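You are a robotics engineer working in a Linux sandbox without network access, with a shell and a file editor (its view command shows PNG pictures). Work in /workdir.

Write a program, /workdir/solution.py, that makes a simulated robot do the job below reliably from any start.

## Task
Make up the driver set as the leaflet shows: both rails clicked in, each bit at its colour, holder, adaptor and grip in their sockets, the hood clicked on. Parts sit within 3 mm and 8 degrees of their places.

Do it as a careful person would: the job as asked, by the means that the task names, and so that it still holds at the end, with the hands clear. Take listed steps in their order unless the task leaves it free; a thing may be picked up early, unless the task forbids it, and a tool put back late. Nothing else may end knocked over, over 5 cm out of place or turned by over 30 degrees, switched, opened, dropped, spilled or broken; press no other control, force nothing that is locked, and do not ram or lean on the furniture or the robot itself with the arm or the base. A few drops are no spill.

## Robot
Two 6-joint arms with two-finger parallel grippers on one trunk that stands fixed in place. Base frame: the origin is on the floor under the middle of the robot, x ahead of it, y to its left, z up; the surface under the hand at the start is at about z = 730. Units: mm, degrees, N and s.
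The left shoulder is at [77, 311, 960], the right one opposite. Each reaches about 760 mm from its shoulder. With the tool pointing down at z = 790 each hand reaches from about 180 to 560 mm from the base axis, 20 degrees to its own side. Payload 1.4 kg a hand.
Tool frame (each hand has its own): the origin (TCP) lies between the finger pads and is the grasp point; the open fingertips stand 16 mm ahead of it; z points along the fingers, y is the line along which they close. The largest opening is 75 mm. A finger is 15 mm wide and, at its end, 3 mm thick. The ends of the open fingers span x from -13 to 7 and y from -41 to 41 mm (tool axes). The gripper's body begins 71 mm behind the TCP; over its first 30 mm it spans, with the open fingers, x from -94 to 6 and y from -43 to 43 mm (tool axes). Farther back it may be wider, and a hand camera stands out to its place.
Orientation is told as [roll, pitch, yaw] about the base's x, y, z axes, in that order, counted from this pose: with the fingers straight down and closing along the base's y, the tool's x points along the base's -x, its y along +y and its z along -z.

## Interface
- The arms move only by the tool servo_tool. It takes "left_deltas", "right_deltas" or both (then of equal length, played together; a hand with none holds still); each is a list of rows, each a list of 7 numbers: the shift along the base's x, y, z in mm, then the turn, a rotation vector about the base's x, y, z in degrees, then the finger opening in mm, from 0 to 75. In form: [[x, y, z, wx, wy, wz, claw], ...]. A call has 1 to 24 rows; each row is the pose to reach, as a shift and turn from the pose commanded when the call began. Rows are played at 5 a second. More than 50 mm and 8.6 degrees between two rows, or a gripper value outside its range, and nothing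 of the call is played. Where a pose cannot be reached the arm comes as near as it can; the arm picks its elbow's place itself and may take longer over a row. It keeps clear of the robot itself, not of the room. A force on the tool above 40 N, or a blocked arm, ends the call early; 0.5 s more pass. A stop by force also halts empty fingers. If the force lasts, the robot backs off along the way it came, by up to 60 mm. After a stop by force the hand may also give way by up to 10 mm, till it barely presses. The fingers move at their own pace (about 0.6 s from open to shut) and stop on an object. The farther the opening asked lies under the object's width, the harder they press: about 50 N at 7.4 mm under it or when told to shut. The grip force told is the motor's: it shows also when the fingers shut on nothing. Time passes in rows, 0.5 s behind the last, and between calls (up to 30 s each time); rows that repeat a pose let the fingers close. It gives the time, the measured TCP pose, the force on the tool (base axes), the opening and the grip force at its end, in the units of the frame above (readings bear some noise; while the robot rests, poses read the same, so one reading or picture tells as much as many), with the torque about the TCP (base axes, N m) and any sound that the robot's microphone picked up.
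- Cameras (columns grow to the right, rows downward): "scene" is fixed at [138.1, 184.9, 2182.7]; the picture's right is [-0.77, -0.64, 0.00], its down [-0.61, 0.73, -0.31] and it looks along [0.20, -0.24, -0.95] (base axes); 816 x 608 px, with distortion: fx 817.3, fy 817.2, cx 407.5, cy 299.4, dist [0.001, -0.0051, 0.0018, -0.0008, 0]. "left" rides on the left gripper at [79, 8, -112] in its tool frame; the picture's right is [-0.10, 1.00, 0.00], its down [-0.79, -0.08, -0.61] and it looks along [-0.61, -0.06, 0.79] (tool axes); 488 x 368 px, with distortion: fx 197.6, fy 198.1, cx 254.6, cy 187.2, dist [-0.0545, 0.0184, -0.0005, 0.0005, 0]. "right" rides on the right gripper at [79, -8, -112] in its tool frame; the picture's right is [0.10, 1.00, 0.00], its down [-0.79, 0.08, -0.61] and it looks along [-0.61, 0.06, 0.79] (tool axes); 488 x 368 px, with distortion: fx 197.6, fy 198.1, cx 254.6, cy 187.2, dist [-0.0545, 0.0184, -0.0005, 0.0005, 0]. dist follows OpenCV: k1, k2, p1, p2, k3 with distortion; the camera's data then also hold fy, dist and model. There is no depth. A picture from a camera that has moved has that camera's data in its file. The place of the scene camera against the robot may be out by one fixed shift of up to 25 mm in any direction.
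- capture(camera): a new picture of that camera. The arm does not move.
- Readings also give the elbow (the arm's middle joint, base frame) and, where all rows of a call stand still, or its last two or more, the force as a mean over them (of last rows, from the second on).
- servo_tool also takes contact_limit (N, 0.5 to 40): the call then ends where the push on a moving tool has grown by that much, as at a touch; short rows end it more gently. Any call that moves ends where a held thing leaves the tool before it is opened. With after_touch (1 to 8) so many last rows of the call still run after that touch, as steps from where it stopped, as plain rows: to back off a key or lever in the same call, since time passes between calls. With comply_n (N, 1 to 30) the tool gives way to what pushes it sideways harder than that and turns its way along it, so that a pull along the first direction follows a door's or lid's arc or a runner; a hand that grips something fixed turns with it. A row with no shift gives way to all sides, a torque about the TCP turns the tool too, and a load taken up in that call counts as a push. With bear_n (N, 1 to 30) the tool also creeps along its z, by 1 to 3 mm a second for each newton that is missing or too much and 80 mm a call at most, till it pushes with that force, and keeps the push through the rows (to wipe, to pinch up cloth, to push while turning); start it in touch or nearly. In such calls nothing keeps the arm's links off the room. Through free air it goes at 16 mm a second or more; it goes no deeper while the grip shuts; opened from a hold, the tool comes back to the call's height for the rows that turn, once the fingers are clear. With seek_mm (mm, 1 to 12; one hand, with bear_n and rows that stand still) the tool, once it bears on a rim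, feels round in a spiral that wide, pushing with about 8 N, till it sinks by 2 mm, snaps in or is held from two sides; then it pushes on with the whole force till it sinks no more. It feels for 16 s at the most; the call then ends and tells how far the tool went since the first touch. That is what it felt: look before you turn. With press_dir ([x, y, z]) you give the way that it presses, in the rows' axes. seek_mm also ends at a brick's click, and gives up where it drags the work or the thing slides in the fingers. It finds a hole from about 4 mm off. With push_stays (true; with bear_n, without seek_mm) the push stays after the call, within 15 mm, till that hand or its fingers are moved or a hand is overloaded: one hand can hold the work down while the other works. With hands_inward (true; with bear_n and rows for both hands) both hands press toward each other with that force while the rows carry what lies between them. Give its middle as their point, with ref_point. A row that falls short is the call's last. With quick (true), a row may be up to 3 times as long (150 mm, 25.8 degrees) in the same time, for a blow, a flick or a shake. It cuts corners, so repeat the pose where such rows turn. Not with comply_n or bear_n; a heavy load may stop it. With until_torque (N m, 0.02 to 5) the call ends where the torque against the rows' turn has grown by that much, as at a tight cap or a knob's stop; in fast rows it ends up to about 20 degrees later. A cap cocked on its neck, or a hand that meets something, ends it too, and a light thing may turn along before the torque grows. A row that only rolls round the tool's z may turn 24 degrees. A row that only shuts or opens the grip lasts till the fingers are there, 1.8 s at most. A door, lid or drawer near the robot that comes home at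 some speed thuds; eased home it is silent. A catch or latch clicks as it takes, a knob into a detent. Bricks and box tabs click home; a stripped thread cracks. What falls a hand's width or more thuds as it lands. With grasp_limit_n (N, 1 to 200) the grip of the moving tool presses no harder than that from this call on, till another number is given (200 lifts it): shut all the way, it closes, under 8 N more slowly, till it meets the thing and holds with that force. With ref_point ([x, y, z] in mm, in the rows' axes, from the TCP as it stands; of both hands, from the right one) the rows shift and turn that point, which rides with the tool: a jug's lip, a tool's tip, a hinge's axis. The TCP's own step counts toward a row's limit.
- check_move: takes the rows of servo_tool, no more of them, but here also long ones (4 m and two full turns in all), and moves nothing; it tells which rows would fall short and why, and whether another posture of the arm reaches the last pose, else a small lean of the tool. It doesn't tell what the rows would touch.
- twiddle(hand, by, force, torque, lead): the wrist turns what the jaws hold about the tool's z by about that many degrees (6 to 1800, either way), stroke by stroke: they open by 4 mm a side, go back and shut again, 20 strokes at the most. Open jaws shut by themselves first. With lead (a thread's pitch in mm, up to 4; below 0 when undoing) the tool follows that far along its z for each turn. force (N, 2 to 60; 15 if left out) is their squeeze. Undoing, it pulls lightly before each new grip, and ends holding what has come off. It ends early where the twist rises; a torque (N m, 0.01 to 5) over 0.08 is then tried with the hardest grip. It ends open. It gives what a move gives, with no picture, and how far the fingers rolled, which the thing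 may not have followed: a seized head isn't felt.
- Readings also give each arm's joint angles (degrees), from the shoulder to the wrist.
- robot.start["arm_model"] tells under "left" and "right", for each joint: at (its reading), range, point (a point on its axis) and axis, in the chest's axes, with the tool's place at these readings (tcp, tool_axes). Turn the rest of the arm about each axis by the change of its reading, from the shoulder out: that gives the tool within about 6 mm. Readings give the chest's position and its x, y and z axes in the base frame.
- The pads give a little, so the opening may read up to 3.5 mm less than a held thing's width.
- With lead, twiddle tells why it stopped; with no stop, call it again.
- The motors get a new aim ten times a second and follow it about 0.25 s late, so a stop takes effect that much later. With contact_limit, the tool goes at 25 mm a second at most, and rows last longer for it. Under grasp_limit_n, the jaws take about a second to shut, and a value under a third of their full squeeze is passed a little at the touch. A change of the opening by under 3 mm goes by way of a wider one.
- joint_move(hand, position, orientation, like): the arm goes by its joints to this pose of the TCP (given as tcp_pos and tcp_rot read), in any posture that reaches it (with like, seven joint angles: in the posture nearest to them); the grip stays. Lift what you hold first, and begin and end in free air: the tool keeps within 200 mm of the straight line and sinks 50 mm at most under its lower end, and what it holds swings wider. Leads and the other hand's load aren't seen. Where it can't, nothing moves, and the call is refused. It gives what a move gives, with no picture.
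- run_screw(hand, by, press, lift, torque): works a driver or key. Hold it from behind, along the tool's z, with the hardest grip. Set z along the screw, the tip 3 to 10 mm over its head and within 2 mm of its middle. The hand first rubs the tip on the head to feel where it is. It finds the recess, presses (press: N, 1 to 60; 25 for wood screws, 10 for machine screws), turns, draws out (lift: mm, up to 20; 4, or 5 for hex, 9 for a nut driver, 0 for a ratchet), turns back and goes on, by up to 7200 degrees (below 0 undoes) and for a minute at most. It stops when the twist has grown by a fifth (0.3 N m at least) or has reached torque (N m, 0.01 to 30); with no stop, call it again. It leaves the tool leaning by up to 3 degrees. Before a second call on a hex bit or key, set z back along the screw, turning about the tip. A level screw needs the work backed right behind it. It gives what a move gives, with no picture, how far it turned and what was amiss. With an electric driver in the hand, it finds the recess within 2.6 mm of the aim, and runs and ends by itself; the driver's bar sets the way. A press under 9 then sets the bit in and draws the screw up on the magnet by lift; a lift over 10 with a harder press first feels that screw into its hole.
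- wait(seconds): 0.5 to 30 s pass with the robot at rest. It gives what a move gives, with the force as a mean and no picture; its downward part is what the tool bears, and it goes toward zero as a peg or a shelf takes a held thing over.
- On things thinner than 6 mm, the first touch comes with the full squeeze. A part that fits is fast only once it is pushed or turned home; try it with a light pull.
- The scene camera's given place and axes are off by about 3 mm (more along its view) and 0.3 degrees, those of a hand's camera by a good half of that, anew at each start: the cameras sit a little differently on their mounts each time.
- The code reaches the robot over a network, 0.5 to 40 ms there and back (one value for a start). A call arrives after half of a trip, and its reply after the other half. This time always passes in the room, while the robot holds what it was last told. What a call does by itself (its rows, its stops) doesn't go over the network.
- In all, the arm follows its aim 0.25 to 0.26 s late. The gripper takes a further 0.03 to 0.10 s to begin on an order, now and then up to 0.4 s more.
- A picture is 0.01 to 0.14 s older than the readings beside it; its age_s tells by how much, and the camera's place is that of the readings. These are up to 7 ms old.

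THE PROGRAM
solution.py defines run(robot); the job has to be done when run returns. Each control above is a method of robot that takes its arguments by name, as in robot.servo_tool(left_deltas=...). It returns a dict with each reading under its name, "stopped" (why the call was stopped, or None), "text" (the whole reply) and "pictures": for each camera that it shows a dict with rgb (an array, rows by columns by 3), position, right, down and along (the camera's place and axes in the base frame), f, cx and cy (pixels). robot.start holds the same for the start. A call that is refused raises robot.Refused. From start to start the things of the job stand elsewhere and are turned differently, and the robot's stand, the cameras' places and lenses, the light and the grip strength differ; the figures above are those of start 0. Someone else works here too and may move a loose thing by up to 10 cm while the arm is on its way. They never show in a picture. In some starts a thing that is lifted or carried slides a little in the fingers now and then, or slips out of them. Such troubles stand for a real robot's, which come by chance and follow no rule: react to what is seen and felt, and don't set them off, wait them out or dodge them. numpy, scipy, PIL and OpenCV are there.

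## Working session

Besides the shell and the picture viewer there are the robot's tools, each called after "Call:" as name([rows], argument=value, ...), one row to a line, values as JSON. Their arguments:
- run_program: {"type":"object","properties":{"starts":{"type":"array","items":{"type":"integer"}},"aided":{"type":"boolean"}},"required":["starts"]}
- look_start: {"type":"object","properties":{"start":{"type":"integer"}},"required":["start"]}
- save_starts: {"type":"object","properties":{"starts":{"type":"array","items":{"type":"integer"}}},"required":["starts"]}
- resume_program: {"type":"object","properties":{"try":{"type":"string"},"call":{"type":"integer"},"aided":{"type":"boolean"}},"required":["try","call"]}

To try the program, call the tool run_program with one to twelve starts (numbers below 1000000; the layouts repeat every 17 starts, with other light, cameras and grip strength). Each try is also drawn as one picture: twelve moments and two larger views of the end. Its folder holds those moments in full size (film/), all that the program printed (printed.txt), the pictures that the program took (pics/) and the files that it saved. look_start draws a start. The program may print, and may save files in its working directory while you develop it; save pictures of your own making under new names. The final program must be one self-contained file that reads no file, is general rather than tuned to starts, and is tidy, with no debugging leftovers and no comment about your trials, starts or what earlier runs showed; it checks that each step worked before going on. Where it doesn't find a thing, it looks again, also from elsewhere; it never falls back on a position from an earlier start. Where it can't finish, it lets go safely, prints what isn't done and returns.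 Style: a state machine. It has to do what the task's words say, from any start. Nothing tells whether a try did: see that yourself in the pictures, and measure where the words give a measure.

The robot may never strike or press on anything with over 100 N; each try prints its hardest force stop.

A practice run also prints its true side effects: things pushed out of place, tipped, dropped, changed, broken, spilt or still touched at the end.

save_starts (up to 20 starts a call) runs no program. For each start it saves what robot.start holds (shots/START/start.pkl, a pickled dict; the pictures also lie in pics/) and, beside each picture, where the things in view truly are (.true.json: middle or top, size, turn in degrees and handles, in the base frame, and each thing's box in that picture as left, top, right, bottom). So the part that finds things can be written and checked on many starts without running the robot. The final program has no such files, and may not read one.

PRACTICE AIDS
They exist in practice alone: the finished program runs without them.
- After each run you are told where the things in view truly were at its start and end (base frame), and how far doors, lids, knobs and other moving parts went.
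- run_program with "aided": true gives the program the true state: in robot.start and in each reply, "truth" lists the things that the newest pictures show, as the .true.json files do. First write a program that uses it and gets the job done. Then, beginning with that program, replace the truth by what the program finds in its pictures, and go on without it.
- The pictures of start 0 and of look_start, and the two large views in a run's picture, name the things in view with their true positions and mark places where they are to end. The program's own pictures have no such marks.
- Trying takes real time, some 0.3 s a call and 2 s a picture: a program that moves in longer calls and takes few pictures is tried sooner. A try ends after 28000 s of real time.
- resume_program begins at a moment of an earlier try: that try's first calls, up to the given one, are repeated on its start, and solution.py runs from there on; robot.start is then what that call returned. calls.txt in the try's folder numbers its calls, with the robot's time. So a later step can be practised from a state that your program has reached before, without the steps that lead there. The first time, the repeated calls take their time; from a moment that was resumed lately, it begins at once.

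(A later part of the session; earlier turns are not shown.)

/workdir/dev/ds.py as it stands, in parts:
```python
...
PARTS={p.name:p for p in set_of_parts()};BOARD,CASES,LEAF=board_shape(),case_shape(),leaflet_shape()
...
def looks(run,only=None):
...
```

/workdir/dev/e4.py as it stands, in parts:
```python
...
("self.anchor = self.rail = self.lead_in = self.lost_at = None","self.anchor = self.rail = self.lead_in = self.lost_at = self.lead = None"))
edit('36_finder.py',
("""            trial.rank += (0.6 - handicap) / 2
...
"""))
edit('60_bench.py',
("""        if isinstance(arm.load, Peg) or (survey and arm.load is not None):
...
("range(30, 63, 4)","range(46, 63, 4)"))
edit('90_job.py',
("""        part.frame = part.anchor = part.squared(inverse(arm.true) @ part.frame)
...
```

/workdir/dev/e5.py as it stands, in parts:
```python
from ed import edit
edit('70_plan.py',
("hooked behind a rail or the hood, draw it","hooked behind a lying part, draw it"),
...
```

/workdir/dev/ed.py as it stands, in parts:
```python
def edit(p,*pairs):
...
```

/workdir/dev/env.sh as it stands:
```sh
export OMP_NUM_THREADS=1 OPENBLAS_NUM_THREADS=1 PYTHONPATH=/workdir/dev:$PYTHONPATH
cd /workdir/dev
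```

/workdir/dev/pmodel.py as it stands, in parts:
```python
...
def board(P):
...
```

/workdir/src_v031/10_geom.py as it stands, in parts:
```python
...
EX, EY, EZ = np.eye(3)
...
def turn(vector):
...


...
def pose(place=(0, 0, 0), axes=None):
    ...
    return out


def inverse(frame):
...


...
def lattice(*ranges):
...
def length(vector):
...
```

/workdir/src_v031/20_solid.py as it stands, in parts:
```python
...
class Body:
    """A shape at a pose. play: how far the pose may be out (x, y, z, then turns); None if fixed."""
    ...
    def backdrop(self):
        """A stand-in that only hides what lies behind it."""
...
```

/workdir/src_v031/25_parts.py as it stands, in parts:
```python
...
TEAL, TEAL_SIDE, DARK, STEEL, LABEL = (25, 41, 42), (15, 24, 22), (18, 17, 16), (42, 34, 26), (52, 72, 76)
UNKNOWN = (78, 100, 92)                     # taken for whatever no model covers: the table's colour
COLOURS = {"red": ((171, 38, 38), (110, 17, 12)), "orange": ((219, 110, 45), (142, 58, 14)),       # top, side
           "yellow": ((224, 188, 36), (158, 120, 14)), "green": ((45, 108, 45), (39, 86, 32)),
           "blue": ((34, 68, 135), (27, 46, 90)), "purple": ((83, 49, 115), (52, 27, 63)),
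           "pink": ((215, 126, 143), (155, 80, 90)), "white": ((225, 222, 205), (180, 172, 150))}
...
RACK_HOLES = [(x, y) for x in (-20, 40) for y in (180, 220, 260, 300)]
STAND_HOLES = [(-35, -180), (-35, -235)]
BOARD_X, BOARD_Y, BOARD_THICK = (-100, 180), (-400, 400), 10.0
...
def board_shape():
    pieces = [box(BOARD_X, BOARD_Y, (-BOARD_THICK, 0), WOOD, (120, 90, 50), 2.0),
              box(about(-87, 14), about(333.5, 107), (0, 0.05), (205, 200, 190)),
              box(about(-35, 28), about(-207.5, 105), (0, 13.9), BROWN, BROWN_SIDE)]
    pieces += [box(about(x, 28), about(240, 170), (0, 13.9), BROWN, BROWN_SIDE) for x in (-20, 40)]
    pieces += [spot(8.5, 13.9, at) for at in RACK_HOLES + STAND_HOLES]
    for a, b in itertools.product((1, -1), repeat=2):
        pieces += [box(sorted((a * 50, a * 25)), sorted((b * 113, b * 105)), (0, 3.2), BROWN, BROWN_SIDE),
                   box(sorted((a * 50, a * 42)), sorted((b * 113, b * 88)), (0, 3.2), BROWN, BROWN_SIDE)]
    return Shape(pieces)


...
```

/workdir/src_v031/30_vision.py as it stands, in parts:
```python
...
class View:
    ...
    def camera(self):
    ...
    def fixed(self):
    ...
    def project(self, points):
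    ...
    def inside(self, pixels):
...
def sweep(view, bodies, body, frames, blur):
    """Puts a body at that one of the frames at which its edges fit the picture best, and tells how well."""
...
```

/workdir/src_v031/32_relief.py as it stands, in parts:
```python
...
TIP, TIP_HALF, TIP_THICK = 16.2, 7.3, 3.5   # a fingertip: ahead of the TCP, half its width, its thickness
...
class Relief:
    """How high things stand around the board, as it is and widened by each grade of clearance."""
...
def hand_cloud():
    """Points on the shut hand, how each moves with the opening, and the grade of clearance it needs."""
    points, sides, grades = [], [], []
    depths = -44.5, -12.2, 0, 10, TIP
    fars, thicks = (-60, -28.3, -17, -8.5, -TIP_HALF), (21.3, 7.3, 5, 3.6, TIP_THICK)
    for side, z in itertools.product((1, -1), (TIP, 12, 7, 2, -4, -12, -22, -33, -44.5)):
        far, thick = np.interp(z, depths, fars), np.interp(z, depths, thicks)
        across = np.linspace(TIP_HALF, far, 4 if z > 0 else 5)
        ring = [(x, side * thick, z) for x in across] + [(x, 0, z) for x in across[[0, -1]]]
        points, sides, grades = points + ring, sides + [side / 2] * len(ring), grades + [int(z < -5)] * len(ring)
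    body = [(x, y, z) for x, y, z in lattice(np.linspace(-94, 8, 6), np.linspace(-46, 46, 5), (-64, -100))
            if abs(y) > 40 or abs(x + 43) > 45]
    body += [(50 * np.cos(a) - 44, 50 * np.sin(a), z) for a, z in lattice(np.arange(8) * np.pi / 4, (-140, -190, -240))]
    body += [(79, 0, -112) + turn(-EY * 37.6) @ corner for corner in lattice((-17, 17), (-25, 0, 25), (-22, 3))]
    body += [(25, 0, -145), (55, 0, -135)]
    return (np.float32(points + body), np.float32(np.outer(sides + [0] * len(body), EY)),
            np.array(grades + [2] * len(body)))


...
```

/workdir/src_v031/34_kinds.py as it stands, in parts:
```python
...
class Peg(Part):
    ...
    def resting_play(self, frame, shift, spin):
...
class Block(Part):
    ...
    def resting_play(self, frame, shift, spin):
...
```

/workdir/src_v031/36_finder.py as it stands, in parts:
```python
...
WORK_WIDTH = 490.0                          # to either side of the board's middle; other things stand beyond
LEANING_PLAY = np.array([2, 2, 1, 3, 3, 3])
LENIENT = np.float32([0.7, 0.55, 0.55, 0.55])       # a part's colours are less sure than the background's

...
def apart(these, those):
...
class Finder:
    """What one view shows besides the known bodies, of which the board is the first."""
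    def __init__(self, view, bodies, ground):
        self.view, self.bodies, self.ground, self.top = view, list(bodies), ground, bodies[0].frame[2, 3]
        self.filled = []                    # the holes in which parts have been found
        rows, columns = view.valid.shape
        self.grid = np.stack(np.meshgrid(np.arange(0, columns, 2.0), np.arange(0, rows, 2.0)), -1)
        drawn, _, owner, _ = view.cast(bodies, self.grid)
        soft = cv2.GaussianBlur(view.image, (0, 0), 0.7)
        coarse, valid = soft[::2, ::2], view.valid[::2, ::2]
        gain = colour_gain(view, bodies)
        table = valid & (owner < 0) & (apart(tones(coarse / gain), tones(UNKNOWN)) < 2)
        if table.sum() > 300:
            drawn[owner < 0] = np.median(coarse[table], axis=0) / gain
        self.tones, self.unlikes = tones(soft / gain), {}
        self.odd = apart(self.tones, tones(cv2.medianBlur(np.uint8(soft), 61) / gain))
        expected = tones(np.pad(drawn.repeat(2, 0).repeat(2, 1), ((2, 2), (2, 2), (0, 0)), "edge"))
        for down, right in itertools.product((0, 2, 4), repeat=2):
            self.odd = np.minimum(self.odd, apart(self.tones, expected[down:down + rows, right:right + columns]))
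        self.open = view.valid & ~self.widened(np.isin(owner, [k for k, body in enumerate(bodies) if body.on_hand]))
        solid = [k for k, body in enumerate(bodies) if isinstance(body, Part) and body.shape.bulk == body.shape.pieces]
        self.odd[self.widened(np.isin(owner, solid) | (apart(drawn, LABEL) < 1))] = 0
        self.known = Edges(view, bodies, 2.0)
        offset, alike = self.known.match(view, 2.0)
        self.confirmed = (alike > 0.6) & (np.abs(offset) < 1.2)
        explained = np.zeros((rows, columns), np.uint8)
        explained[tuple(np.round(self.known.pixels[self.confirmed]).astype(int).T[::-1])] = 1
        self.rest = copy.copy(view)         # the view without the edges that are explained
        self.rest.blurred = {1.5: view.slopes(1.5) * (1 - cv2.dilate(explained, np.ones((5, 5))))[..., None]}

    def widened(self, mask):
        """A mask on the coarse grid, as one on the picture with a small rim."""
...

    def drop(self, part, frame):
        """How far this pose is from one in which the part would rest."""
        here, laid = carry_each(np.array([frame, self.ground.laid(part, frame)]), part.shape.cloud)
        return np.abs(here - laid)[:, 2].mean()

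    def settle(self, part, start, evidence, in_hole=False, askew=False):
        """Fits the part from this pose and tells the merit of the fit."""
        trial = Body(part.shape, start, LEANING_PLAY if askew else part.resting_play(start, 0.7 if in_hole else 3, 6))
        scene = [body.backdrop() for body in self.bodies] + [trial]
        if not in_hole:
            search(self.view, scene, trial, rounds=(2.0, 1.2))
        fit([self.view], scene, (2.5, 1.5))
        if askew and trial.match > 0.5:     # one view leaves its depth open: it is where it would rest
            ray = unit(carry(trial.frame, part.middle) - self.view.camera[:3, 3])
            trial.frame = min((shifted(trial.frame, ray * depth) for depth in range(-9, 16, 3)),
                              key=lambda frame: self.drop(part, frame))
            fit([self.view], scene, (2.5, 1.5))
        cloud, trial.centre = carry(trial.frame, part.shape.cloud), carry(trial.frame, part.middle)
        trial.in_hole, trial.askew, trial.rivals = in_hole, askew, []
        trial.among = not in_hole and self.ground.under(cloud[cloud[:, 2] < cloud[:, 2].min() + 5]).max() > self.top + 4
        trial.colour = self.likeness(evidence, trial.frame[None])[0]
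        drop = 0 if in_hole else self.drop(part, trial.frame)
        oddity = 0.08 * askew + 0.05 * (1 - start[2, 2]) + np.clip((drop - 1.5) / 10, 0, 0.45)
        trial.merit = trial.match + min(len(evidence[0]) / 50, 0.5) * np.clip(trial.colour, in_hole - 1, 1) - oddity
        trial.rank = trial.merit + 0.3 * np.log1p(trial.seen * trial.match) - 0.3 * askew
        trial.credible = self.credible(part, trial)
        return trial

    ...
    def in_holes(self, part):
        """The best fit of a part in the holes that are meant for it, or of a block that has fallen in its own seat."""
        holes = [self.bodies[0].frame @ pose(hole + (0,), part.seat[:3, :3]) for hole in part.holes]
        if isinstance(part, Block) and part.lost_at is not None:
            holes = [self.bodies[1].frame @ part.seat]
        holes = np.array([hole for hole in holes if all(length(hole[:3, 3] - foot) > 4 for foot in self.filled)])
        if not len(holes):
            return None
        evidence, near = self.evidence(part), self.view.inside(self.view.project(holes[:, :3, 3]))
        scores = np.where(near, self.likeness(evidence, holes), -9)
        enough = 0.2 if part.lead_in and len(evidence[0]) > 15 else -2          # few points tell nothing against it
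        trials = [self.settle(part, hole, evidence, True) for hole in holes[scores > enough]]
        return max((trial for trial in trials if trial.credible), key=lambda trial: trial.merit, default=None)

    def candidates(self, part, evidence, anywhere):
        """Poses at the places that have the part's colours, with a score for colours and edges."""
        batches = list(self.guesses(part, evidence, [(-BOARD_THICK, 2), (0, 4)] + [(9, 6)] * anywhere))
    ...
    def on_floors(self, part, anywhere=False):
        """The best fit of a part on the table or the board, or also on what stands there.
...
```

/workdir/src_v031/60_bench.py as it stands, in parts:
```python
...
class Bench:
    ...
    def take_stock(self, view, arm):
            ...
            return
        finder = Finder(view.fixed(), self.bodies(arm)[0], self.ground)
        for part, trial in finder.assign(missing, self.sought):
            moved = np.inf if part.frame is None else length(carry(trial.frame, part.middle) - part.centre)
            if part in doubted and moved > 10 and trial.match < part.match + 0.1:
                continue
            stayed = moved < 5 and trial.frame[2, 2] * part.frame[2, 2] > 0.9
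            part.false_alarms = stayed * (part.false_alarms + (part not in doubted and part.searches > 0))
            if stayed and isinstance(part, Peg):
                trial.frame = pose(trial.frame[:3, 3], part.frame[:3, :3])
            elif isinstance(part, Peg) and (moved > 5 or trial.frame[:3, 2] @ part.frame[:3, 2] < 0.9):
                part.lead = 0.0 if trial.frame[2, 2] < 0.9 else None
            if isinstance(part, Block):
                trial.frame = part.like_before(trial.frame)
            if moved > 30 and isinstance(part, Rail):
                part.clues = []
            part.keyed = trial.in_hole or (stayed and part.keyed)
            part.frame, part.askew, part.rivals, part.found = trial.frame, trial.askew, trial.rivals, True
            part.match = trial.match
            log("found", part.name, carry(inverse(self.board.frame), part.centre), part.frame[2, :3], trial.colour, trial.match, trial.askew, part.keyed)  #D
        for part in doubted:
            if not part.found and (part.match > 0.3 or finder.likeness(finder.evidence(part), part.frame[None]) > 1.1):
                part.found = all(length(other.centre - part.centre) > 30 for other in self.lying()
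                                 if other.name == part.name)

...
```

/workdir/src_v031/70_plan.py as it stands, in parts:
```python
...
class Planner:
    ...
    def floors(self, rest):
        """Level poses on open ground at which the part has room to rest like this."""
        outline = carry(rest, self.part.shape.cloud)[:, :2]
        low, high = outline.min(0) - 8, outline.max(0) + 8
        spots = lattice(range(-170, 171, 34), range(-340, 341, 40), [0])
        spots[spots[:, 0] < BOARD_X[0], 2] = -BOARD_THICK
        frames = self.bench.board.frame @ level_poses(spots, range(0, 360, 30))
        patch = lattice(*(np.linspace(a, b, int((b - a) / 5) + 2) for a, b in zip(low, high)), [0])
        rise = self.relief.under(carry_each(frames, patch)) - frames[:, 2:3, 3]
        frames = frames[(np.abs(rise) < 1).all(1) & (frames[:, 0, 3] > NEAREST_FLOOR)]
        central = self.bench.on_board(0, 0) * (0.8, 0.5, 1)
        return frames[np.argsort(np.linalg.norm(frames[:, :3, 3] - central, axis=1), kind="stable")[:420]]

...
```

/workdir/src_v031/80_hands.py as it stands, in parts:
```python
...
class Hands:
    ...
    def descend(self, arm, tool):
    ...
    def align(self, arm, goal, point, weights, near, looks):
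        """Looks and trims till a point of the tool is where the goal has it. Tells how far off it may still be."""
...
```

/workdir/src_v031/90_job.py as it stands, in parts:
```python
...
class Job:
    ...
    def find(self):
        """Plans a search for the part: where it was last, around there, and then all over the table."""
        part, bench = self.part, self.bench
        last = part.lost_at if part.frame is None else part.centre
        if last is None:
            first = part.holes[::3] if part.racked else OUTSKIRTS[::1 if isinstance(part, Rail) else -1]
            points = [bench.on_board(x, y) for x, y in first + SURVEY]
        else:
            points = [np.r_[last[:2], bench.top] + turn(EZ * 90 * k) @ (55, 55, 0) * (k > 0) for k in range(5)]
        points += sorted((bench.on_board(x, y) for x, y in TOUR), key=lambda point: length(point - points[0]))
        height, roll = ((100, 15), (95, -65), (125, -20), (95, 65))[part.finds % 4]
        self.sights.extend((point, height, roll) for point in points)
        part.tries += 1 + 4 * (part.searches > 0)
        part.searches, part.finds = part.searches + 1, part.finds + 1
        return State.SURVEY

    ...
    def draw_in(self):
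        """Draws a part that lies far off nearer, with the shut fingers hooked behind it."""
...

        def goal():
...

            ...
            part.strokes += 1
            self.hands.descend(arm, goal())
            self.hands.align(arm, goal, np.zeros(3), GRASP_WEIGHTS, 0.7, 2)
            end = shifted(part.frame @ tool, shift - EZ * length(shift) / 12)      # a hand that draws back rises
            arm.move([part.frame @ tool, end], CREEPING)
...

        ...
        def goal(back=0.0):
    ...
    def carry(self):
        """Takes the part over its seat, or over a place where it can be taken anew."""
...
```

```bash
cd /workdir && cat src/34_kinds.py
```

```text
# ---------------------------------------------------------------------------------------------
# The parts: how each kind can lie, be held and go into its place.
# ---------------------------------------------------------------------------------------------

# How a held part can have slid: how far down, across and swinging, and the handicap of that guess.
SHIFTED, SUNK, SWUNG = ((2, 2, 2), 0), ((6, 0.1, 0.1), 0), ((8, 0.2, 5), 0.02)


def jaws_at(point, axes, drop):
    """The tool's pose when its pads hold a point and their lowest corner is that far below it."""
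    x, _, z = -upward(pose(axes=axes)) @ axes
    pad = 4.4 * x
    return pose(point - axes @ (pad, 0, (TIP * z + TIP_HALF * abs(x) - drop - pad * x) / z), axes)


class Grasps:
    """Ways to hold a part: the tool's pose on it, the jaws' width, a cost, whether the part may be seated
    so, and whether this is one of the plain ways that are reckoned with for taking it anew."""

    def __init__(self, rows):
        self.rows = list(rows)
        self.tools, self.widths, self.costs, self.final, self.plain = (np.array(column) for column in zip(*self.rows))

    def only(self, chosen):
        return Grasps(itertools.compress(self.rows, chosen))


class Part(Body):
    """A loose thing. In the case its foot goes to seat, passing the rim of its place at the height entry."""

    def __init__(self, name, shape, seat, entry):
        super().__init__(shape, None)
        self.name, self.seat, self.entry = name, pose(seat, turn(-90 * EZ)), entry
        self.middle, self.span = np.array([0, 0, shape.cloud[:, 2].max() / 2]), np.ptp(shape.cloud[:, 0])
        self.found = self.seated = self.askew = self.keyed = self.racked = False
        self.anchor = self.rail = self.lead_in = self.lost_at = self.lead = None
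        self.misses, self.rivals, self.refuted, self.holes = [], [], [], []
        self.tries = self.searches = self.finds = self.strokes = self.false_alarms = 0
        self.free_shape = self.held_shape = self.outline = shape
        self.slides = [[SUNK]]
        self.sweeps = [(300, 7, 12)]        # how its edges are sought near its colours: poses, shift, turn

    @property
    def centre(self):
        return carry(self.frame, self.middle)

    def refuted_at(self, centre):
        """Whether the jaws have told that what stands there is something else."""
        return any(length(centre - place) < 8 for place in self.refuted)

    def set_held(self, held):
        self.on_hand, self.shape = held, self.held_shape if held else self.free_shape

    def held_by(self, tool, final):
        """The grasp that the jaws end in when they shut at this pose on the part."""
        frame = self.squared(inverse(tool))
        return inverse(frame), self.breadth(frame), 0.0, final, False


class Peg(Part):
    """A round part that is held at its waist. lead_in: how far a six-sided foot goes in at any turn."""

    def __init__(self, name, shape, seat, entry, width, waist, lead_in=None):
        super().__init__(name, shape, seat, entry)
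        self.width, self.waist, self.lead_in = width, waist, lead_in
        self.weights = np.array([1, 1, 0.25, 0.25, 0.25, 0.12 if lead_in else 0.02])
        self.lying, self.reverse = pose((-waist, 0, width / 2), turn(90 * EY)), pose((0, 0, 2 * waist), turn(180 * EX))
        self.rests = [(np.eye(4), [0]), (self.lying, range(0, 360, 10))]

    def resting_play(self, frame, shift, spin):
        return np.array([shift, shift, 0.1, 0.3, 0.3, 0.01 if frame[2, 2] > 0.9 else spin])

    def doubles(self, frame):
        """This resting pose and those that look much like it."""
        return [frame] if frame[2, 2] > 0.9 else [frame, frame @ self.reverse]

    def lie(self):
        """Where it is best taken hold of, and the way of its length."""
        return carry(self.frame, self.waist * EZ), self.frame[:3, 2]

    def breadth(self, frame):
        return self.width

    def seats(self):
        """Turns about its axis at which it may go in."""
        return level_poses([(0, 0, 0)], range(0, 360, 60 if self.keyed else 20))

    def stages(self):
        """Poses in which it can rest, each with a pose from which it comes to rest so when it is let go."""
        return [(np.eye(4), np.eye(4)), (self.lying, self.lying)]

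    def grasps(self):
        rows, radius = [], self.width / 2
        for heading, lean, drop in lattice(range(0, 360, 15), (-10, 0, 10, 20, 30, 40, 50), (9.5, 5.5)):
            tool = jaws_at((0, 0, self.waist), tool_axes(heading, lean), drop)
            rows.append((tool, self.width, 0.8 * (drop < 7), lean >= 0, drop > 7))
        for heading, lean, tilt, floor in lattice((0, 180), (-37, -33, -29, -25, -15, 0, 15, 25, 33, 38),
                                                  (0, 15, -15), (0.5, 2.8)):
            drop = (radius - floor - (radius + TIP_THICK) * abs(np.sin(np.radians(tilt)))) / np.cos(np.radians(tilt))
            if drop > 2.4:
                tool = jaws_at((0, 0, radius), turn(EX * tilt) @ tool_axes(heading, lean), drop)
                rows.append((inverse(self.lying) @ tool, self.width, 0.5 + max(5 - drop, 0), False, tilt == 0))
        return Grasps(rows)

    def squared(self, frame):
        """A pose in the hand, made such as the shut jaws leave it."""
        waist, axis = carry(frame, (0, 0, self.waist)), frame[:3, 2]
        axes = turn(np.degrees(np.cross(axis, unit(axis * (1, 0, 1))))) @ frame[:3, :3]
        return pose(waist * (1, 0, 1) - axes[:, 2] * self.waist, axes)


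class Block(Part):
    """A long box that is held across its width. floor: how far above its foot the fingers have to end."""

    def __init__(self, name, shape, seat, entry, size, floor, rolls=(0,)):
        super().__init__(name, shape, seat, entry)
        self.size, self.width, self.floor = size, size[1], floor
        self.weights = np.array([1, 0.8, 0.25, size[0] / 250, 0.3, size[0] / 140])
        self.rolls, self.faces = rolls, [self.rolled(roll) for roll in rolls]
        self.slides = [[SHIFTED, SUNK, SWUNG, ((8, 2.2, 7), 0.05)]]
        self.rests = [(face, np.arange(0, 360, 500 / size[0])) for face in self.faces[::2]]

    def rolled(self, angle):
        """Its pose on a floor when it is rolled about its length."""
        cos, sin = np.abs(turn(EX * angle)[1:, 1])
        axes = turn(EX * angle)
        return pose(EZ * (self.size[1] * sin + self.size[2] * cos) / 2 - axes @ self.middle, axes)

    def resting_play(self, frame, shift, spin):
        return np.array([shift, shift, 0.1, 0.1, 0.1, spin * 50 / self.size[0]])

    def doubles(self, frame):
        """This resting pose and those that look much like it."""
        frames = np.array([frame @ pose(self.middle, turn(EX * roll)) @ pose(-self.middle) for roll in self.rolls])
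        lows = carry_each(frames, self.shape.cloud)[..., 2].min(1)
        return shifted(frames, np.outer(lows[0] - lows, EZ))

    def lie(self):
        return self.centre, self.frame[:3, 0]

    def like_before(self, frame):
        """Of this pose and the same turned end for end, the one that is more like the last."""
        return frame if self.frame is None or frame[:3, 0] @ self.frame[:3, 0] > 0 else frame @ self.seats()[1]

    def breadth(self, frame):
        """How wide it is between the jaws at this pose in the hand."""
        return self.size[1 + int(abs(frame[1, 2]) > abs(frame[1, 1]))]

    def seats(self):
        return level_poses([(0, 0, 0)], (0, 180))

    def stages(self):
        return [(face, face) for face in self.faces]

    def grasps(self):
        rows, leans = [], (-12, 0, 10, 20, 28, 35) + (41,) * (self.size[2] < 30)
        for face in self.faces:
            upright = face is self.faces[0]
            wide, high = self.size[1:] if abs(face[2, 2]) > 0.5 else self.size[:0:-1]
            level = {self.floor: 0.0, max(high - 26, 3.0): 0.0} if upright else {3.0: 0.0, high - 6.0: 0.7}
            for tilt in (0, 8, -8, 15, -15, 21, -21, 26, -26, 29, -29, 32, -32, 35, -35, 38, -38):
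                cos, sin, side = np.cos(np.radians(tilt)), np.sin(np.radians(tilt)), np.copysign(0.5, tilt)
                ends = level if tilt == 0 else {max(high - (wide * abs(sin) + 11) / cos - 2, 0.4): 1.0}
                for (floor, cost), heading, lean, along in itertools.product(
                        ends.items(), (0, 180), leans, (0, 9, -9, 18, -18, 33, -33)):
                    near = np.array([along, -side * wide, floor + TIP_THICK * abs(sin)])
                    rise = high - near[2]
                    width, overlap = wide * cos + rise * abs(sin), rise * cos - wide * abs(sin)
                    if overlap > 1.0 and width < 69:
                        tipped = turn(EX * tilt)
                        point = near + tipped @ (0, side * width, 4)
                        tool = jaws_at(point, tipped @ tool_axes(heading, lean), 4)
                        final = upright and tilt == 0 and floor >= self.floor
                        risk = (along / 24) ** 2 + (wide * sin) ** 2 / 20 + 200 / overlap ** 3 + 5 * (abs(tilt) > 18)
                        rows.append((inverse(face) @ tool, width, cost + risk, final and abs(along) < 20,
                                     tilt == 0 and abs(along) in (0, 18 * final)))
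        return Grasps(rows)

    def squared(self, frame):
        """A pose in the hand, made such as the shut jaws leave it. Sloping jaws roll it about its lower edge."""
        across = frame[:3, 1 + int(abs(frame[1, 2]) > abs(frame[1, 1]))]
        roll = angle_between(across, EY * across[1])
        axes = turn(unit(np.cross(across, EY * across[1])) * roll) @ frame[:3, :3]
        corners = lattice([0], (-0.5, 0.5), (-0.5, 0.5)) * self.size * (roll > 6)
        pivot = max(corners, key=lambda corner: abs(frame[1, :3] @ corner) + 0.01 * frame[2, :3] @ corner)
        middle = carry(frame, self.middle + pivot) - axes @ pivot
        return pose(middle * (1, 0, 1) - axes @ self.middle, axes)


class Rail(Block):
    """It can lie on any long face. Only its holes tell which: clues are votes on the way that they face."""

    ROW = lattice(range(-33, 34, 11), [0], [14])            # its holes and the flats between them

    def __init__(self, y):
        super().__init__("rail", rail_shape(), (RAIL_X, y, PLATE), 5.1, (88, 16, 14), 7.7, (0, 180, 90, -90))
        self.clues, self.sweeps = [], [(1800, (34, 17), 14), (150, 3, 4)]
        self.slides = [[SHIFTED], [SUNK], [((8, 1.1, 7), 0.05)]]
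        self.outline = Shape(self.shape.pieces[:1])

    def votes(self, frames):
        ways, votes = np.reshape([way for way, _ in self.clues], (-1, 3)), [vote for _, vote in self.clues]
        agreement = np.array(frames)[:, :3, 2] @ ways.T
        return np.where(agreement > 0.4, agreement, 0) @ votes

    @property
    def unread(self):
        """Whether it is still open which way its holes face."""
        votes = self.votes(self.doubles(self.frame))
        return votes.max() <= 0 and np.count_nonzero(votes) < 2

    def turn_right(self, allowed=lambda frame: True):
        """Of the allowed poses that look alike, takes on the one that fits the clues best."""
        frames = list(filter(allowed, self.doubles(self.frame))) or [self.frame]
        self.frame = frames[self.votes(frames).clip(-1, 9).argmax()]

    def stages(self):
        """It can also be let go on an edge, to tip over."""
        tips = (0, 34), (0, -34), (90, 28), (-90, -28)
        return super().stages() + [(self.rolled(roll), self.rolled(roll + lean)) for roll, lean in tips]


def set_of_parts():
    """The parts in the leaflet's order."""
    parts = [Rail(47), Rail(-47)]
    for number, (name, colours) in enumerate(COLOURS.items()):
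        bit = Peg(name + " bit", bit_shape(colours), (RAIL_X, BIT_PLACES[name], 8), 12, 12, 31, 3)
        bit.rail, bit.held_shape, bit.holes, bit.racked = parts[number // 4], held_bit_shape(colours), RACK_HOLES, True
        parts.append(bit)
    holder = Peg("holder", holder_shape(), (SOCKET_X, 60, PLATE), 13, 12, 38, 2)
    adaptor = Peg("adaptor", adaptor_shape(), (SOCKET_X, 0, PLATE), 13, 13, 29, 2)
    holder.holes, holder.racked, adaptor.holes = STAND_HOLES, True, STAND_HOLES
    return parts + [holder, adaptor, Peg("grip", grip_shape(), (SOCKET_X, -60, PLATE), 11.6, 20, 26),
                    Block("hood", hood_shape(), (LIP_X, 0, PLATE), 6.2, (200, 58, 60), 34.0)]
```

```bash
cd /workdir && grep -n "def fit" -A62 src/30_vision.py | head -170; . dev/env.sh; cat t88.py | head -40
```

```text
217:def fit(views, bodies, reaches=(4.0, 2.0), priors=None):
218-    """Moves the free views and bodies till the models' edges lie on those of the pictures."""
219-    free = [item for item in views + bodies if item.play is not None]
220-    priors = priors or {}
221-    priors = [priors.get(item, item.frame) for item in free]
222-    held = np.zeros((6 * len(free),) * 2)
223-    for k, item in enumerate(free):
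224-        held[6 * k:6 * k + 6, 6 * k:6 * k + 6] = stiffness(item.play)
225-    normal = held
226-    for reach in reaches:
227-        found = []
228-        for view in views:
229-            edges = Edges(view, bodies)
230-            if len(edges.local):
231-                offset, alike = edges.match(view, reach)
232-                found.append((view, edges, np.sum(edges.pixels * edges.across, axis=1) + offset, alike))
233-        tally = np.zeros((len(bodies), 2))
234-        for width in np.linspace(reach + 0.5, max(0.4 * reach, 1.0), 4):
235-            normal = held.copy()
236-            pull = held @ np.concatenate([step_between(i.frame, p) for i, p in zip(free, priors)] or [[]])
237-            tally[:] = 0
238-            for view, edges, target, alike in found:
239-                pixels, moves = edges.motion(view, bodies, free)
240-                slope = np.einsum("nc,nck->nk", edges.across, moves)
241-                miss = target - np.sum(pixels * edges.across, axis=1)
242-                good = np.clip((alike - 0.35) / 0.4, 0, 1)
243-                weight = edges.weight * good * np.clip(1 - (miss / width) ** 2, 0, 1) ** 2 / (0.5 * width) ** 2
244-                normal += slope.T @ (slope * weight[:, None])
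245-                pull += slope.T @ (miss * weight)
246-                np.add.at(tally, edges.owner, edges.weight[:, None] * np.c_[np.ones(len(miss)),
247-                                                                            good * (np.abs(miss) < 1.0)])
248-            if free:
249-                for item, step in zip(free, np.linalg.solve(normal, pull).reshape(-1, 6)):
250-                    item.frame = nudged(item.frame, step)
251-    for body, (seen, matched) in zip(bodies, tally):
252-        body.seen, body.match = seen, matched / max(seen, 1e-6)
253-    if free:
254-        spread = np.linalg.inv(normal)
255-        for k, item in enumerate(free):
256-            item.spread = spread[6 * k:6 * k + 6, 6 * k:6 * k + 6]
257-
258-
259-def edge_score(slopes, edges, pixels):
260-    """For each guess of where the edge points are drawn: how well the picture agrees, up to 1."""
261-    wanted = unit(edges.slope.sum(1))
262-    wanted = np.c_[wanted * edges.across[:, :1], wanted * edges.across[:, 1:]] * edges.weight[:, None]
263-    at = np.clip(pixels + 0.5, 0, np.array(slopes.shape[1::-1]) - 1).astype(np.int32)
264-    there = slopes.reshape(-1, 6)[at[..., 1] * slopes.shape[1] + at[..., 0]]
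265-    return there.reshape(len(at), -1) @ wanted.ravel().astype(np.float32) / edges.weight.sum()
266-
267-
268-def search(view, bodies, item, rounds=(4.0, 2.5, 1.5), seed=0):
269-    """Tries many poses of one view or body within its play and keeps the one that fits best."""
270-    edges = Edges(view, bodies, spacing=6.0 if item is view else 2.5)
271-    if len(edges.local) < 8:
272-        return
273-    pixels, moves = edges.motion(view, bodies, [item])
274-    moves = moves.reshape(-1, 6).astype(np.float32)
275-    held = stiffness(item.play)
276-    chance = np.random.default_rng(seed)
277-    centre, scatter = np.zeros(6), np.linalg.inv(held) * 1.5
278-    for blur in rounds:
279-        slopes = view.slopes(blur)
from ds import *
run=sys.argv[1];ims=[];L=[]
for s,v,B,K,T in looks(run,eval(sys.argv[2])):
    known=[]
    for (n,f,h,u,_,_) in s['parts']:
        p=copy.copy(PARTS[n]);p.frame=f;p.used=u;known.append(p)
    g=Relief(B[0],B[:3]);F=Finder(v.fixed(),B+known,g);p=Rail(47)
    tr=[f for n,f,t in T if n=='rail' and abs(t['centre'][2]-743)<2][0];c=carry(tr,p.middle)
    ev=F.evidence(p);px=v.project(c[None])[0].astype(int)
    print(s['n'],'true colour',F.likeness(ev,tr[None]).round(2),'rgb',v.image[px[1],px[0]].round(),'gain',colour_gain(v,B).round(2),'odd',F.odd[px[1],px[0]].round(2),'unlike',[F.unlike(k)[px[1],px[0]].round(2) for k in p.shape.pieces[0].colours],'reach',round(length(c-v.camera[:3,3])))
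    print('   cands',[(round(sc,2),round(length(carry(f,p.middle)-c))) for sc,f in F.candidates(p,ev,True)])
    for t in F.fits_on_floors(p,ev,True): print('   ',round(length(t.centre-c)),'askew',t.askew,'m %.2f seen %d col %.2f merit %.2f through %.2f sight %.2f'%(t.match,t.seen,t.colour,t.merit,t.through,t.sight),t.among,t.credible)
    x,y=px;cut=lambda a:a[max(y-50,0):y+50,max(x-70,0):x+70][::-1,::-1]
    ims+=[cv2.resize(cut(np.uint8(v.image.clip(0,127)*2)[:,:,::-1]),(420,300)),cv2.resize(cut(np.dstack([np.uint8((ev[3][0]+1)*100)]*3)),(420,300))];L+=[s['n']]*2
mont(ims,4,1,'/workdir/v/a.png',L)
```

```bash
cd /workdir && . dev/env.sh && python3 ds.py 040_start161 '[200,458,493,516]' 1.6 2
```

```text
(no output)
```

View /workdir/v/a.png

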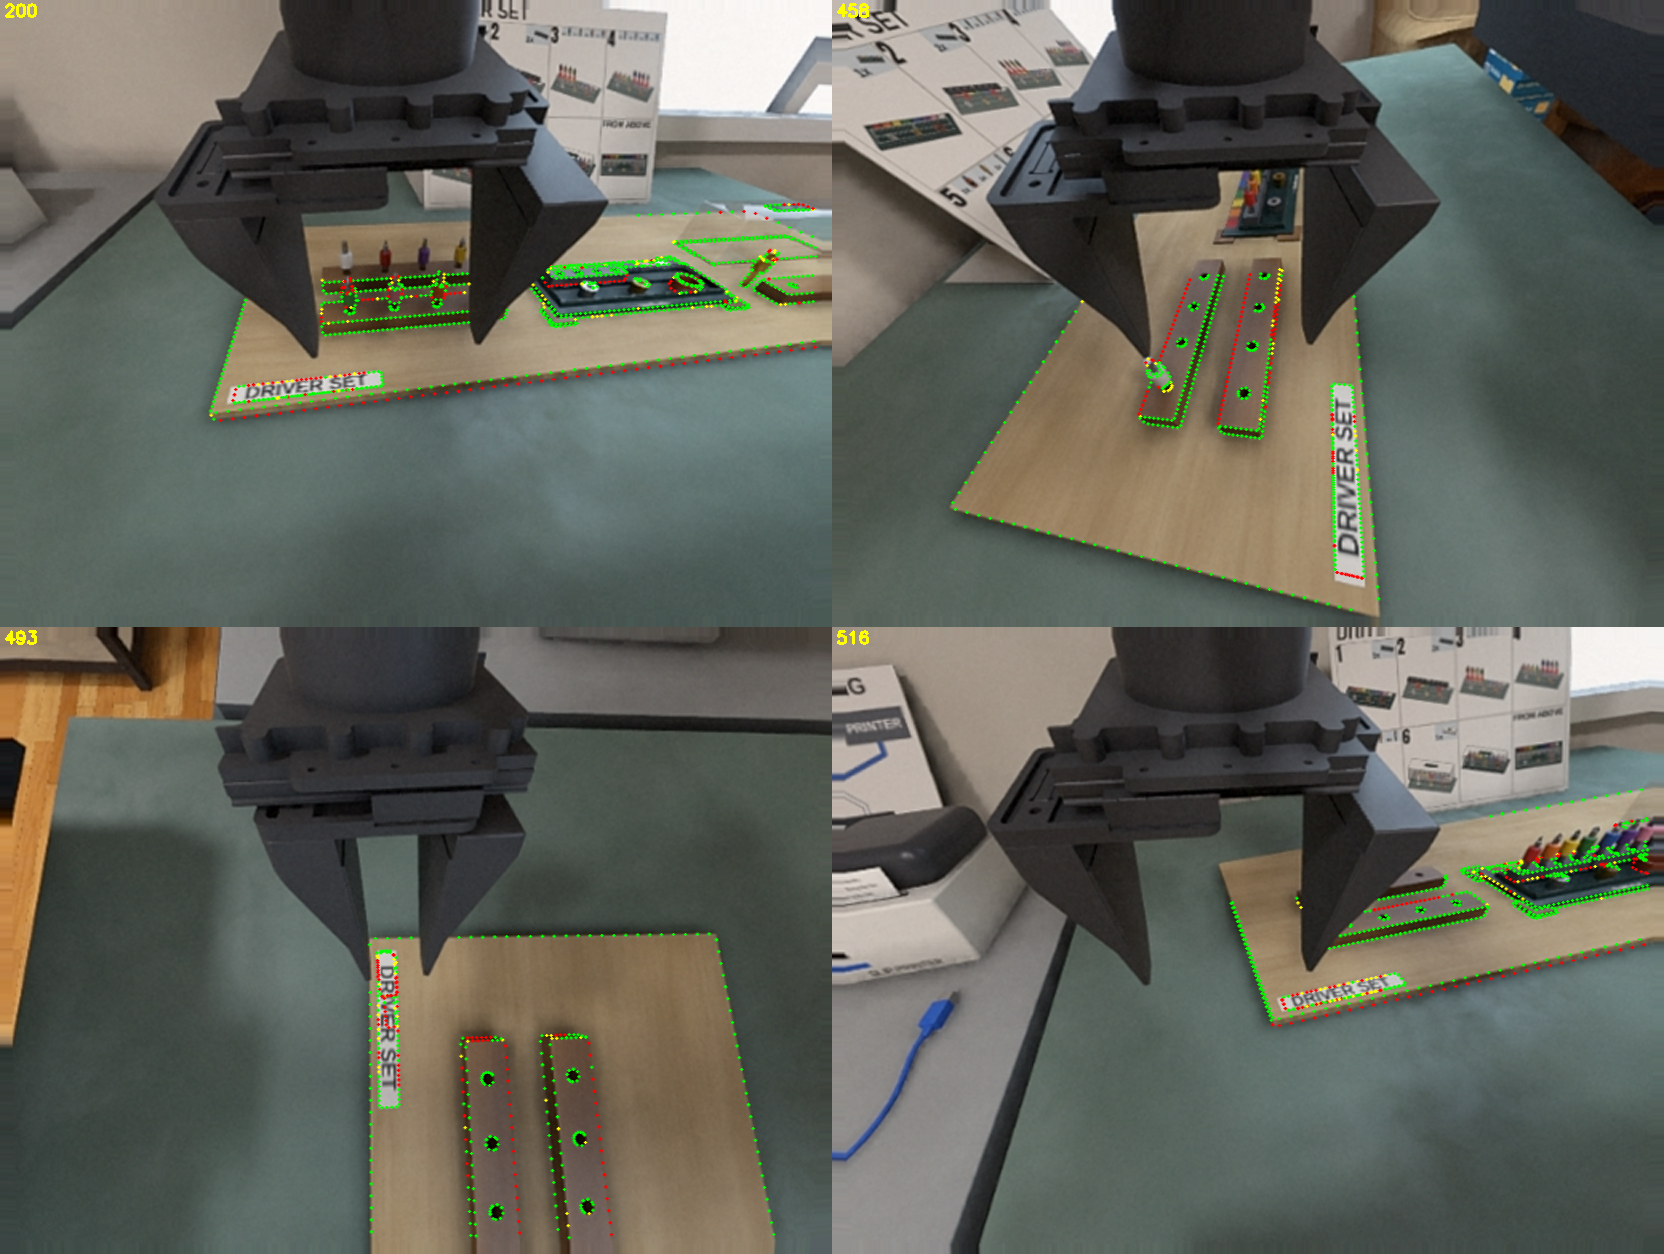

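```bash
cd /workdir && . dev/env.sh && python3 - <<'E'
from ed import edit
edit('32_relief.py',
("""    depths = -44.5, -12.2, 0, 10, TIP
    fars, thicks = (-60, -28.3, -17, -8.5, -TIP_HALF), (21.3, 7.3, 5, 3.6, TIP_THICK)
    for side, z in itertools.product((1, -1), (TIP, 12, 7, 2, -4, -12, -22, -33, -44.5)):
""","""    depths = -54, -44.5, -12.2, 0, 10, TIP
    fars, thicks = (-74, -60, -28.3, -17, -8.5, -TIP_HALF), (25, 21.3, 7.3, 5, 3.6, TIP_THICK)
    for side, z in itertools.product((1, -1), (TIP, 12, 7, 2, -4, -12, -22, -33, -44.5, -54)):
"""),
("""    body = [(x, y, z) for x, y, z in lattice(np.linspace(-94, 8, 6), np.linspace(-46, 46, 5), (-64, -100))
            if abs(y) > 40 or abs(x + 43) > 45]
    body += [(50 * np.cos(a) - 44, 50 * np.sin(a), z) for a, z in lattice(np.arange(8) * np.pi / 4, (-140, -190, -240))]
""","""    body = [(x, y, z) for x, y, z in lattice(np.linspace(-94, 8, 6), np.linspace(-46, 46, 5), (-64, -82, -100))
            if abs(y) > 40 or abs(x + 43) > 45 or z > -70]
    body += [(50 * np.cos(a) - 44, 50 * np.sin(a), z)
             for a, z in lattice(np.arange(12) * np.pi / 6, (-120, -140, -165, -190, -240))]
"""))
edit('25_parts.py',
("""UNKNOWN = (78, 100, 92) ""","""SIGN = (205, 200, 190)                      # the printed strip on the board
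UNKNOWN = (78, 100, 92) """),
("(0, 0.05), (205, 200, 190)),","(0, 0.05), SIGN),"))
edit('36_finder.py',
("""        self.odd[self.widened(np.isin(owner, solid) | (apart(drawn, LABEL) < 1))] = 0
""","""        self.odd[self.widened(np.isin(owner, solid) | (apart(drawn, LABEL) < 1) | (apart(drawn, SIGN) < 1))] = 0
"""),
("""LEANING_PLAY = np.array([2, 2, 1, 3, 3, 3])
""","""LEANING_PLAY, HOLE_PLAY = np.array([2, 2, 1, 3, 3, 3]), np.array([0.7, 0.7, 0.3, 3, 3, 0.01])
"""),
("""    def drop(self, part, frame):""","""    def tilted(self, part, hole):
        \"\"\"The pose in which the part would lean in this hole and that fits the edges best.\"\"\"
        trial, leans = Body(part.shape, hole), lattice(range(-12, 13, 2), range(-12, 13, 2), [0])
        frames = np.array([hole @ pose(7 * EZ, turn(lean)) @ pose(-7 * EZ) for lean in leans if length(lean) < 13])
        sweep(self.rest, [body.backdrop() for body in self.bodies] + [trial], trial, frames, 1.5)
        return trial.frame

    def drop(self, part, frame):"""),
("""        trial = Body(part.shape, start, LEANING_PLAY if askew else part.resting_play(start, 0.7 if in_hole else 3, 6))
""","""        play = HOLE_PLAY if in_hole else LEANING_PLAY
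        trial = Body(part.shape, start, play if askew else part.resting_play(start, 0.7 if in_hole else 3, 6))
"""),
("""        if askew and trial.match > 0.5:     # one view leaves its depth open: it is where it would rest
""","""        if askew and not in_hole and trial.match > 0.5:     # one view leaves its depth open: it is where it would rest
"""),
("""        trials = [self.settle(part, hole, evidence, True) for hole in holes[scores > enough]]
""","""        trials = [self.settle(part, hole, evidence, True) for hole in holes[scores > enough]]
        if isinstance(part, Peg) and part.last_place is not None and not any(trial.credible for trial in trials):
            near &= np.linalg.norm(holes[:, :2, 3] - part.last_place[:2], axis=1) < 25
            trials += [self.settle(part, self.tilted(part, hole), evidence, True, True) for hole in holes[near]]
"""))
edit('34_kinds.py',
("""    def refuted_at(self, centre):""","""    @property
    def last_place(self):
        return self.lost_at if self.frame is None else self.centre

    def refuted_at(self, centre):"""),
("self.misses, self.rivals, self.refuted, self.holes = [], [], [], []","self.misses, self.rivals, self.refuted, self.holes, self.cramped = [], [], [], [], []"))
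edit('90_job.py',
("""        part, bench = self.part, self.bench
        last = part.lost_at if part.frame is None else part.centre
""","""        part, bench, last = self.part, self.bench, self.part.last_place
"""),
("""        self.hands.descend(arm, goal())
        self.hands.align(arm, goal, part.frame[:3, 3], np.diag([0.2, 0.2, 0.3, 0.6, 0.6, 0.1]), 0.4, 2)
""","""        part.cramped.append(self.way.rest[:3, 3])
        self.hands.descend(arm, goal())
        self.hands.align(arm, goal, part.frame[:3, 3], np.diag([0.2, 0.2, 0.3, 0.6, 0.6, 0.1]), 0.4, 2)
        part.cramped.pop()
"""))
edit('70_plan.py',
("""        spots[spots[:, 0] < BOARD_X[0], 2] = -BOARD_THICK
""","""        spots[spots[:, 0] < BOARD_X[0], 2] = -BOARD_THICK
        for place in self.part.cramped[-3:]:
            spots = spots[np.linalg.norm(carry(self.bench.board.frame, spots) - place, axis=1) > 60]
"""))
edit('60_bench.py',
("""            if stayed and isinstance(part, Peg):
""","""            if stayed and isinstance(part, Peg) and not (trial.askew or part.askew):
"""),
("""            part.keyed = trial.in_hole or (stayed and part.keyed)
""","""            part.keyed = (trial.in_hole or (stayed and part.keyed)) and not trial.askew
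"""))
E
cd /workdir && python3 build.py && cd dev && cat > t90.py <<'E'
from ds import *
run=sys.argv[1];name=sys.argv[3]
for s,v,B,K,T in looks(run,eval(sys.argv[2])):
    known=[]
    for (n,f,h,u,_,_) in s['parts']:
        if n==name: continue
        p=copy.copy(PARTS[n]);p.frame=f;p.used=u;p.on_hand=h;known.append(p)
    g=Relief(B[0],B[:3]);F=Finder(v.fixed(),B+known,g);p=copy.copy(PARTS[name])
    p.frame=B[0].frame@pose((-35,-235,0));p.rivals=[]
    t=F.in_holes(p)
    fl=F.on_floors(p,True) if len(sys.argv)>4 else None
    print(s['n'],t and ('askew',t.askew,np.round(carry(inverse(B[0].frame),t.frame[:3,3]),1),np.round(t.frame[:3,2],2),'m %.2f seen %d col %.2f merit %.2f'%(t.match,t.seen,t.colour,t.merit)), fl and np.round(carry(inverse(B[0].frame),fl.centre)))
E
python3 t90.py 040_start161 'list(range(155,200))' holder; python3 t90.py 040_start161 '[200,458,516,524]' holder 1
```

```text
2593 lines
155 ('askew', True, array([ -36.1, -234.5,    0.2]), array([ 0.17, -0.07,  0.98]), 'm 0.92 seen 25 col -0.16 merit 0.83') None
157 ('askew', True, array([ -36.2, -234.6,    0.1]), array([ 0.16, -0.08,  0.98]), 'm 0.93 seen 26 col -0.20 merit 0.85') None
159 ('askew', True, array([ -36.2, -234.3,    0.1]), array([ 0.17, -0.09,  0.98]), 'm 0.98 seen 24 col -0.12 merit 0.89') None
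161 ('askew', True, array([ -35.6, -234.7,    0.1]), array([ 0.16, -0.07,  0.99]), 'm 0.93 seen 20 col -0.07 merit 0.85') None
163 None None
165 ('askew', True, array([ -36.2, -234.6,    0.1]), array([ 0.16, -0.08,  0.98]), 'm 0.97 seen 45 col 0.43 merit 0.98') None
167 None None
169 None None
171 None None
173 ('askew', True, array([ -36.2, -234.3,    0.1]), array([ 0.18, -0.09,  0.98]), 'm 0.96 seen 27 col -0.02 merit 0.88') None
175 None None
177 ('askew', True, array([ -35.8, -234. ,    0.2]), array([ 0.17, -0.08,  0.98]), 'm 0.87 seen 29 col -0.24 merit 0.79') None
179 None None
181 None None
183 None None
185 None None
187 None None
189 None None
192 None None
194 None None
196 None None
198 None None
200 None None
458 None None
516 None None
524 None None
```

```bash
cd /workdir && . dev/env.sh && cat > t91.py <<'E'
from ds import *
# leaning fits in holes that are truly empty
n_try=n_bad=0
for run in sys.argv[1:]:
  for s,v,B,K,T in looks(run):
    if s['n']%3: continue
    names=[p[0] for p in s['parts']]
    known=[];feet=[]
    for (n,f,h,u,_,_) in s['parts']:
        p=copy.copy(PARTS[n]);p.frame=f;p.used=u;p.on_hand=h;known.append(p)
        feet.append((s['frame']@f if h else f)[:3,3])
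    if len(names)<14: continue
    F=None
    for k,hole in enumerate(RACK_HOLES+STAND_HOLES):
        f=B[0].frame@pose(hole+(0,))
        if min(length(f[:3,3]-x) for x in feet)<10 or not v.inside(v.project(f[None,:3,3])).all() or length(f[:3,3]-v.camera[:3,3])>260: continue
        if F is None: F=Finder(v.fixed(),B+known,Relief(B[0],B[:3]))
        name=(list(COLOURS)[(k+s['n'])%8]+' bit') if k<8 else ('holder','adaptor')[s['n']%2]
        p=copy.copy(PARTS[name]);p.frame=f;p.holes=[hole]
        t=F.in_holes(p);n_try+=1
        if t: n_bad+=1;print(run,s['n'],name,hole,'askew',t.askew,np.round(t.frame[:3,2],2),'m %.2f seen %d col %.2f merit %.2f'%(t.match,t.seen,t.colour,t.merit))
print(n_try,n_bad)
E
timeout 550 python3 t91.py 040_start159 040_start162 040_start164 040_start166 2>&1 | tail -30
```

```text
131 0
```

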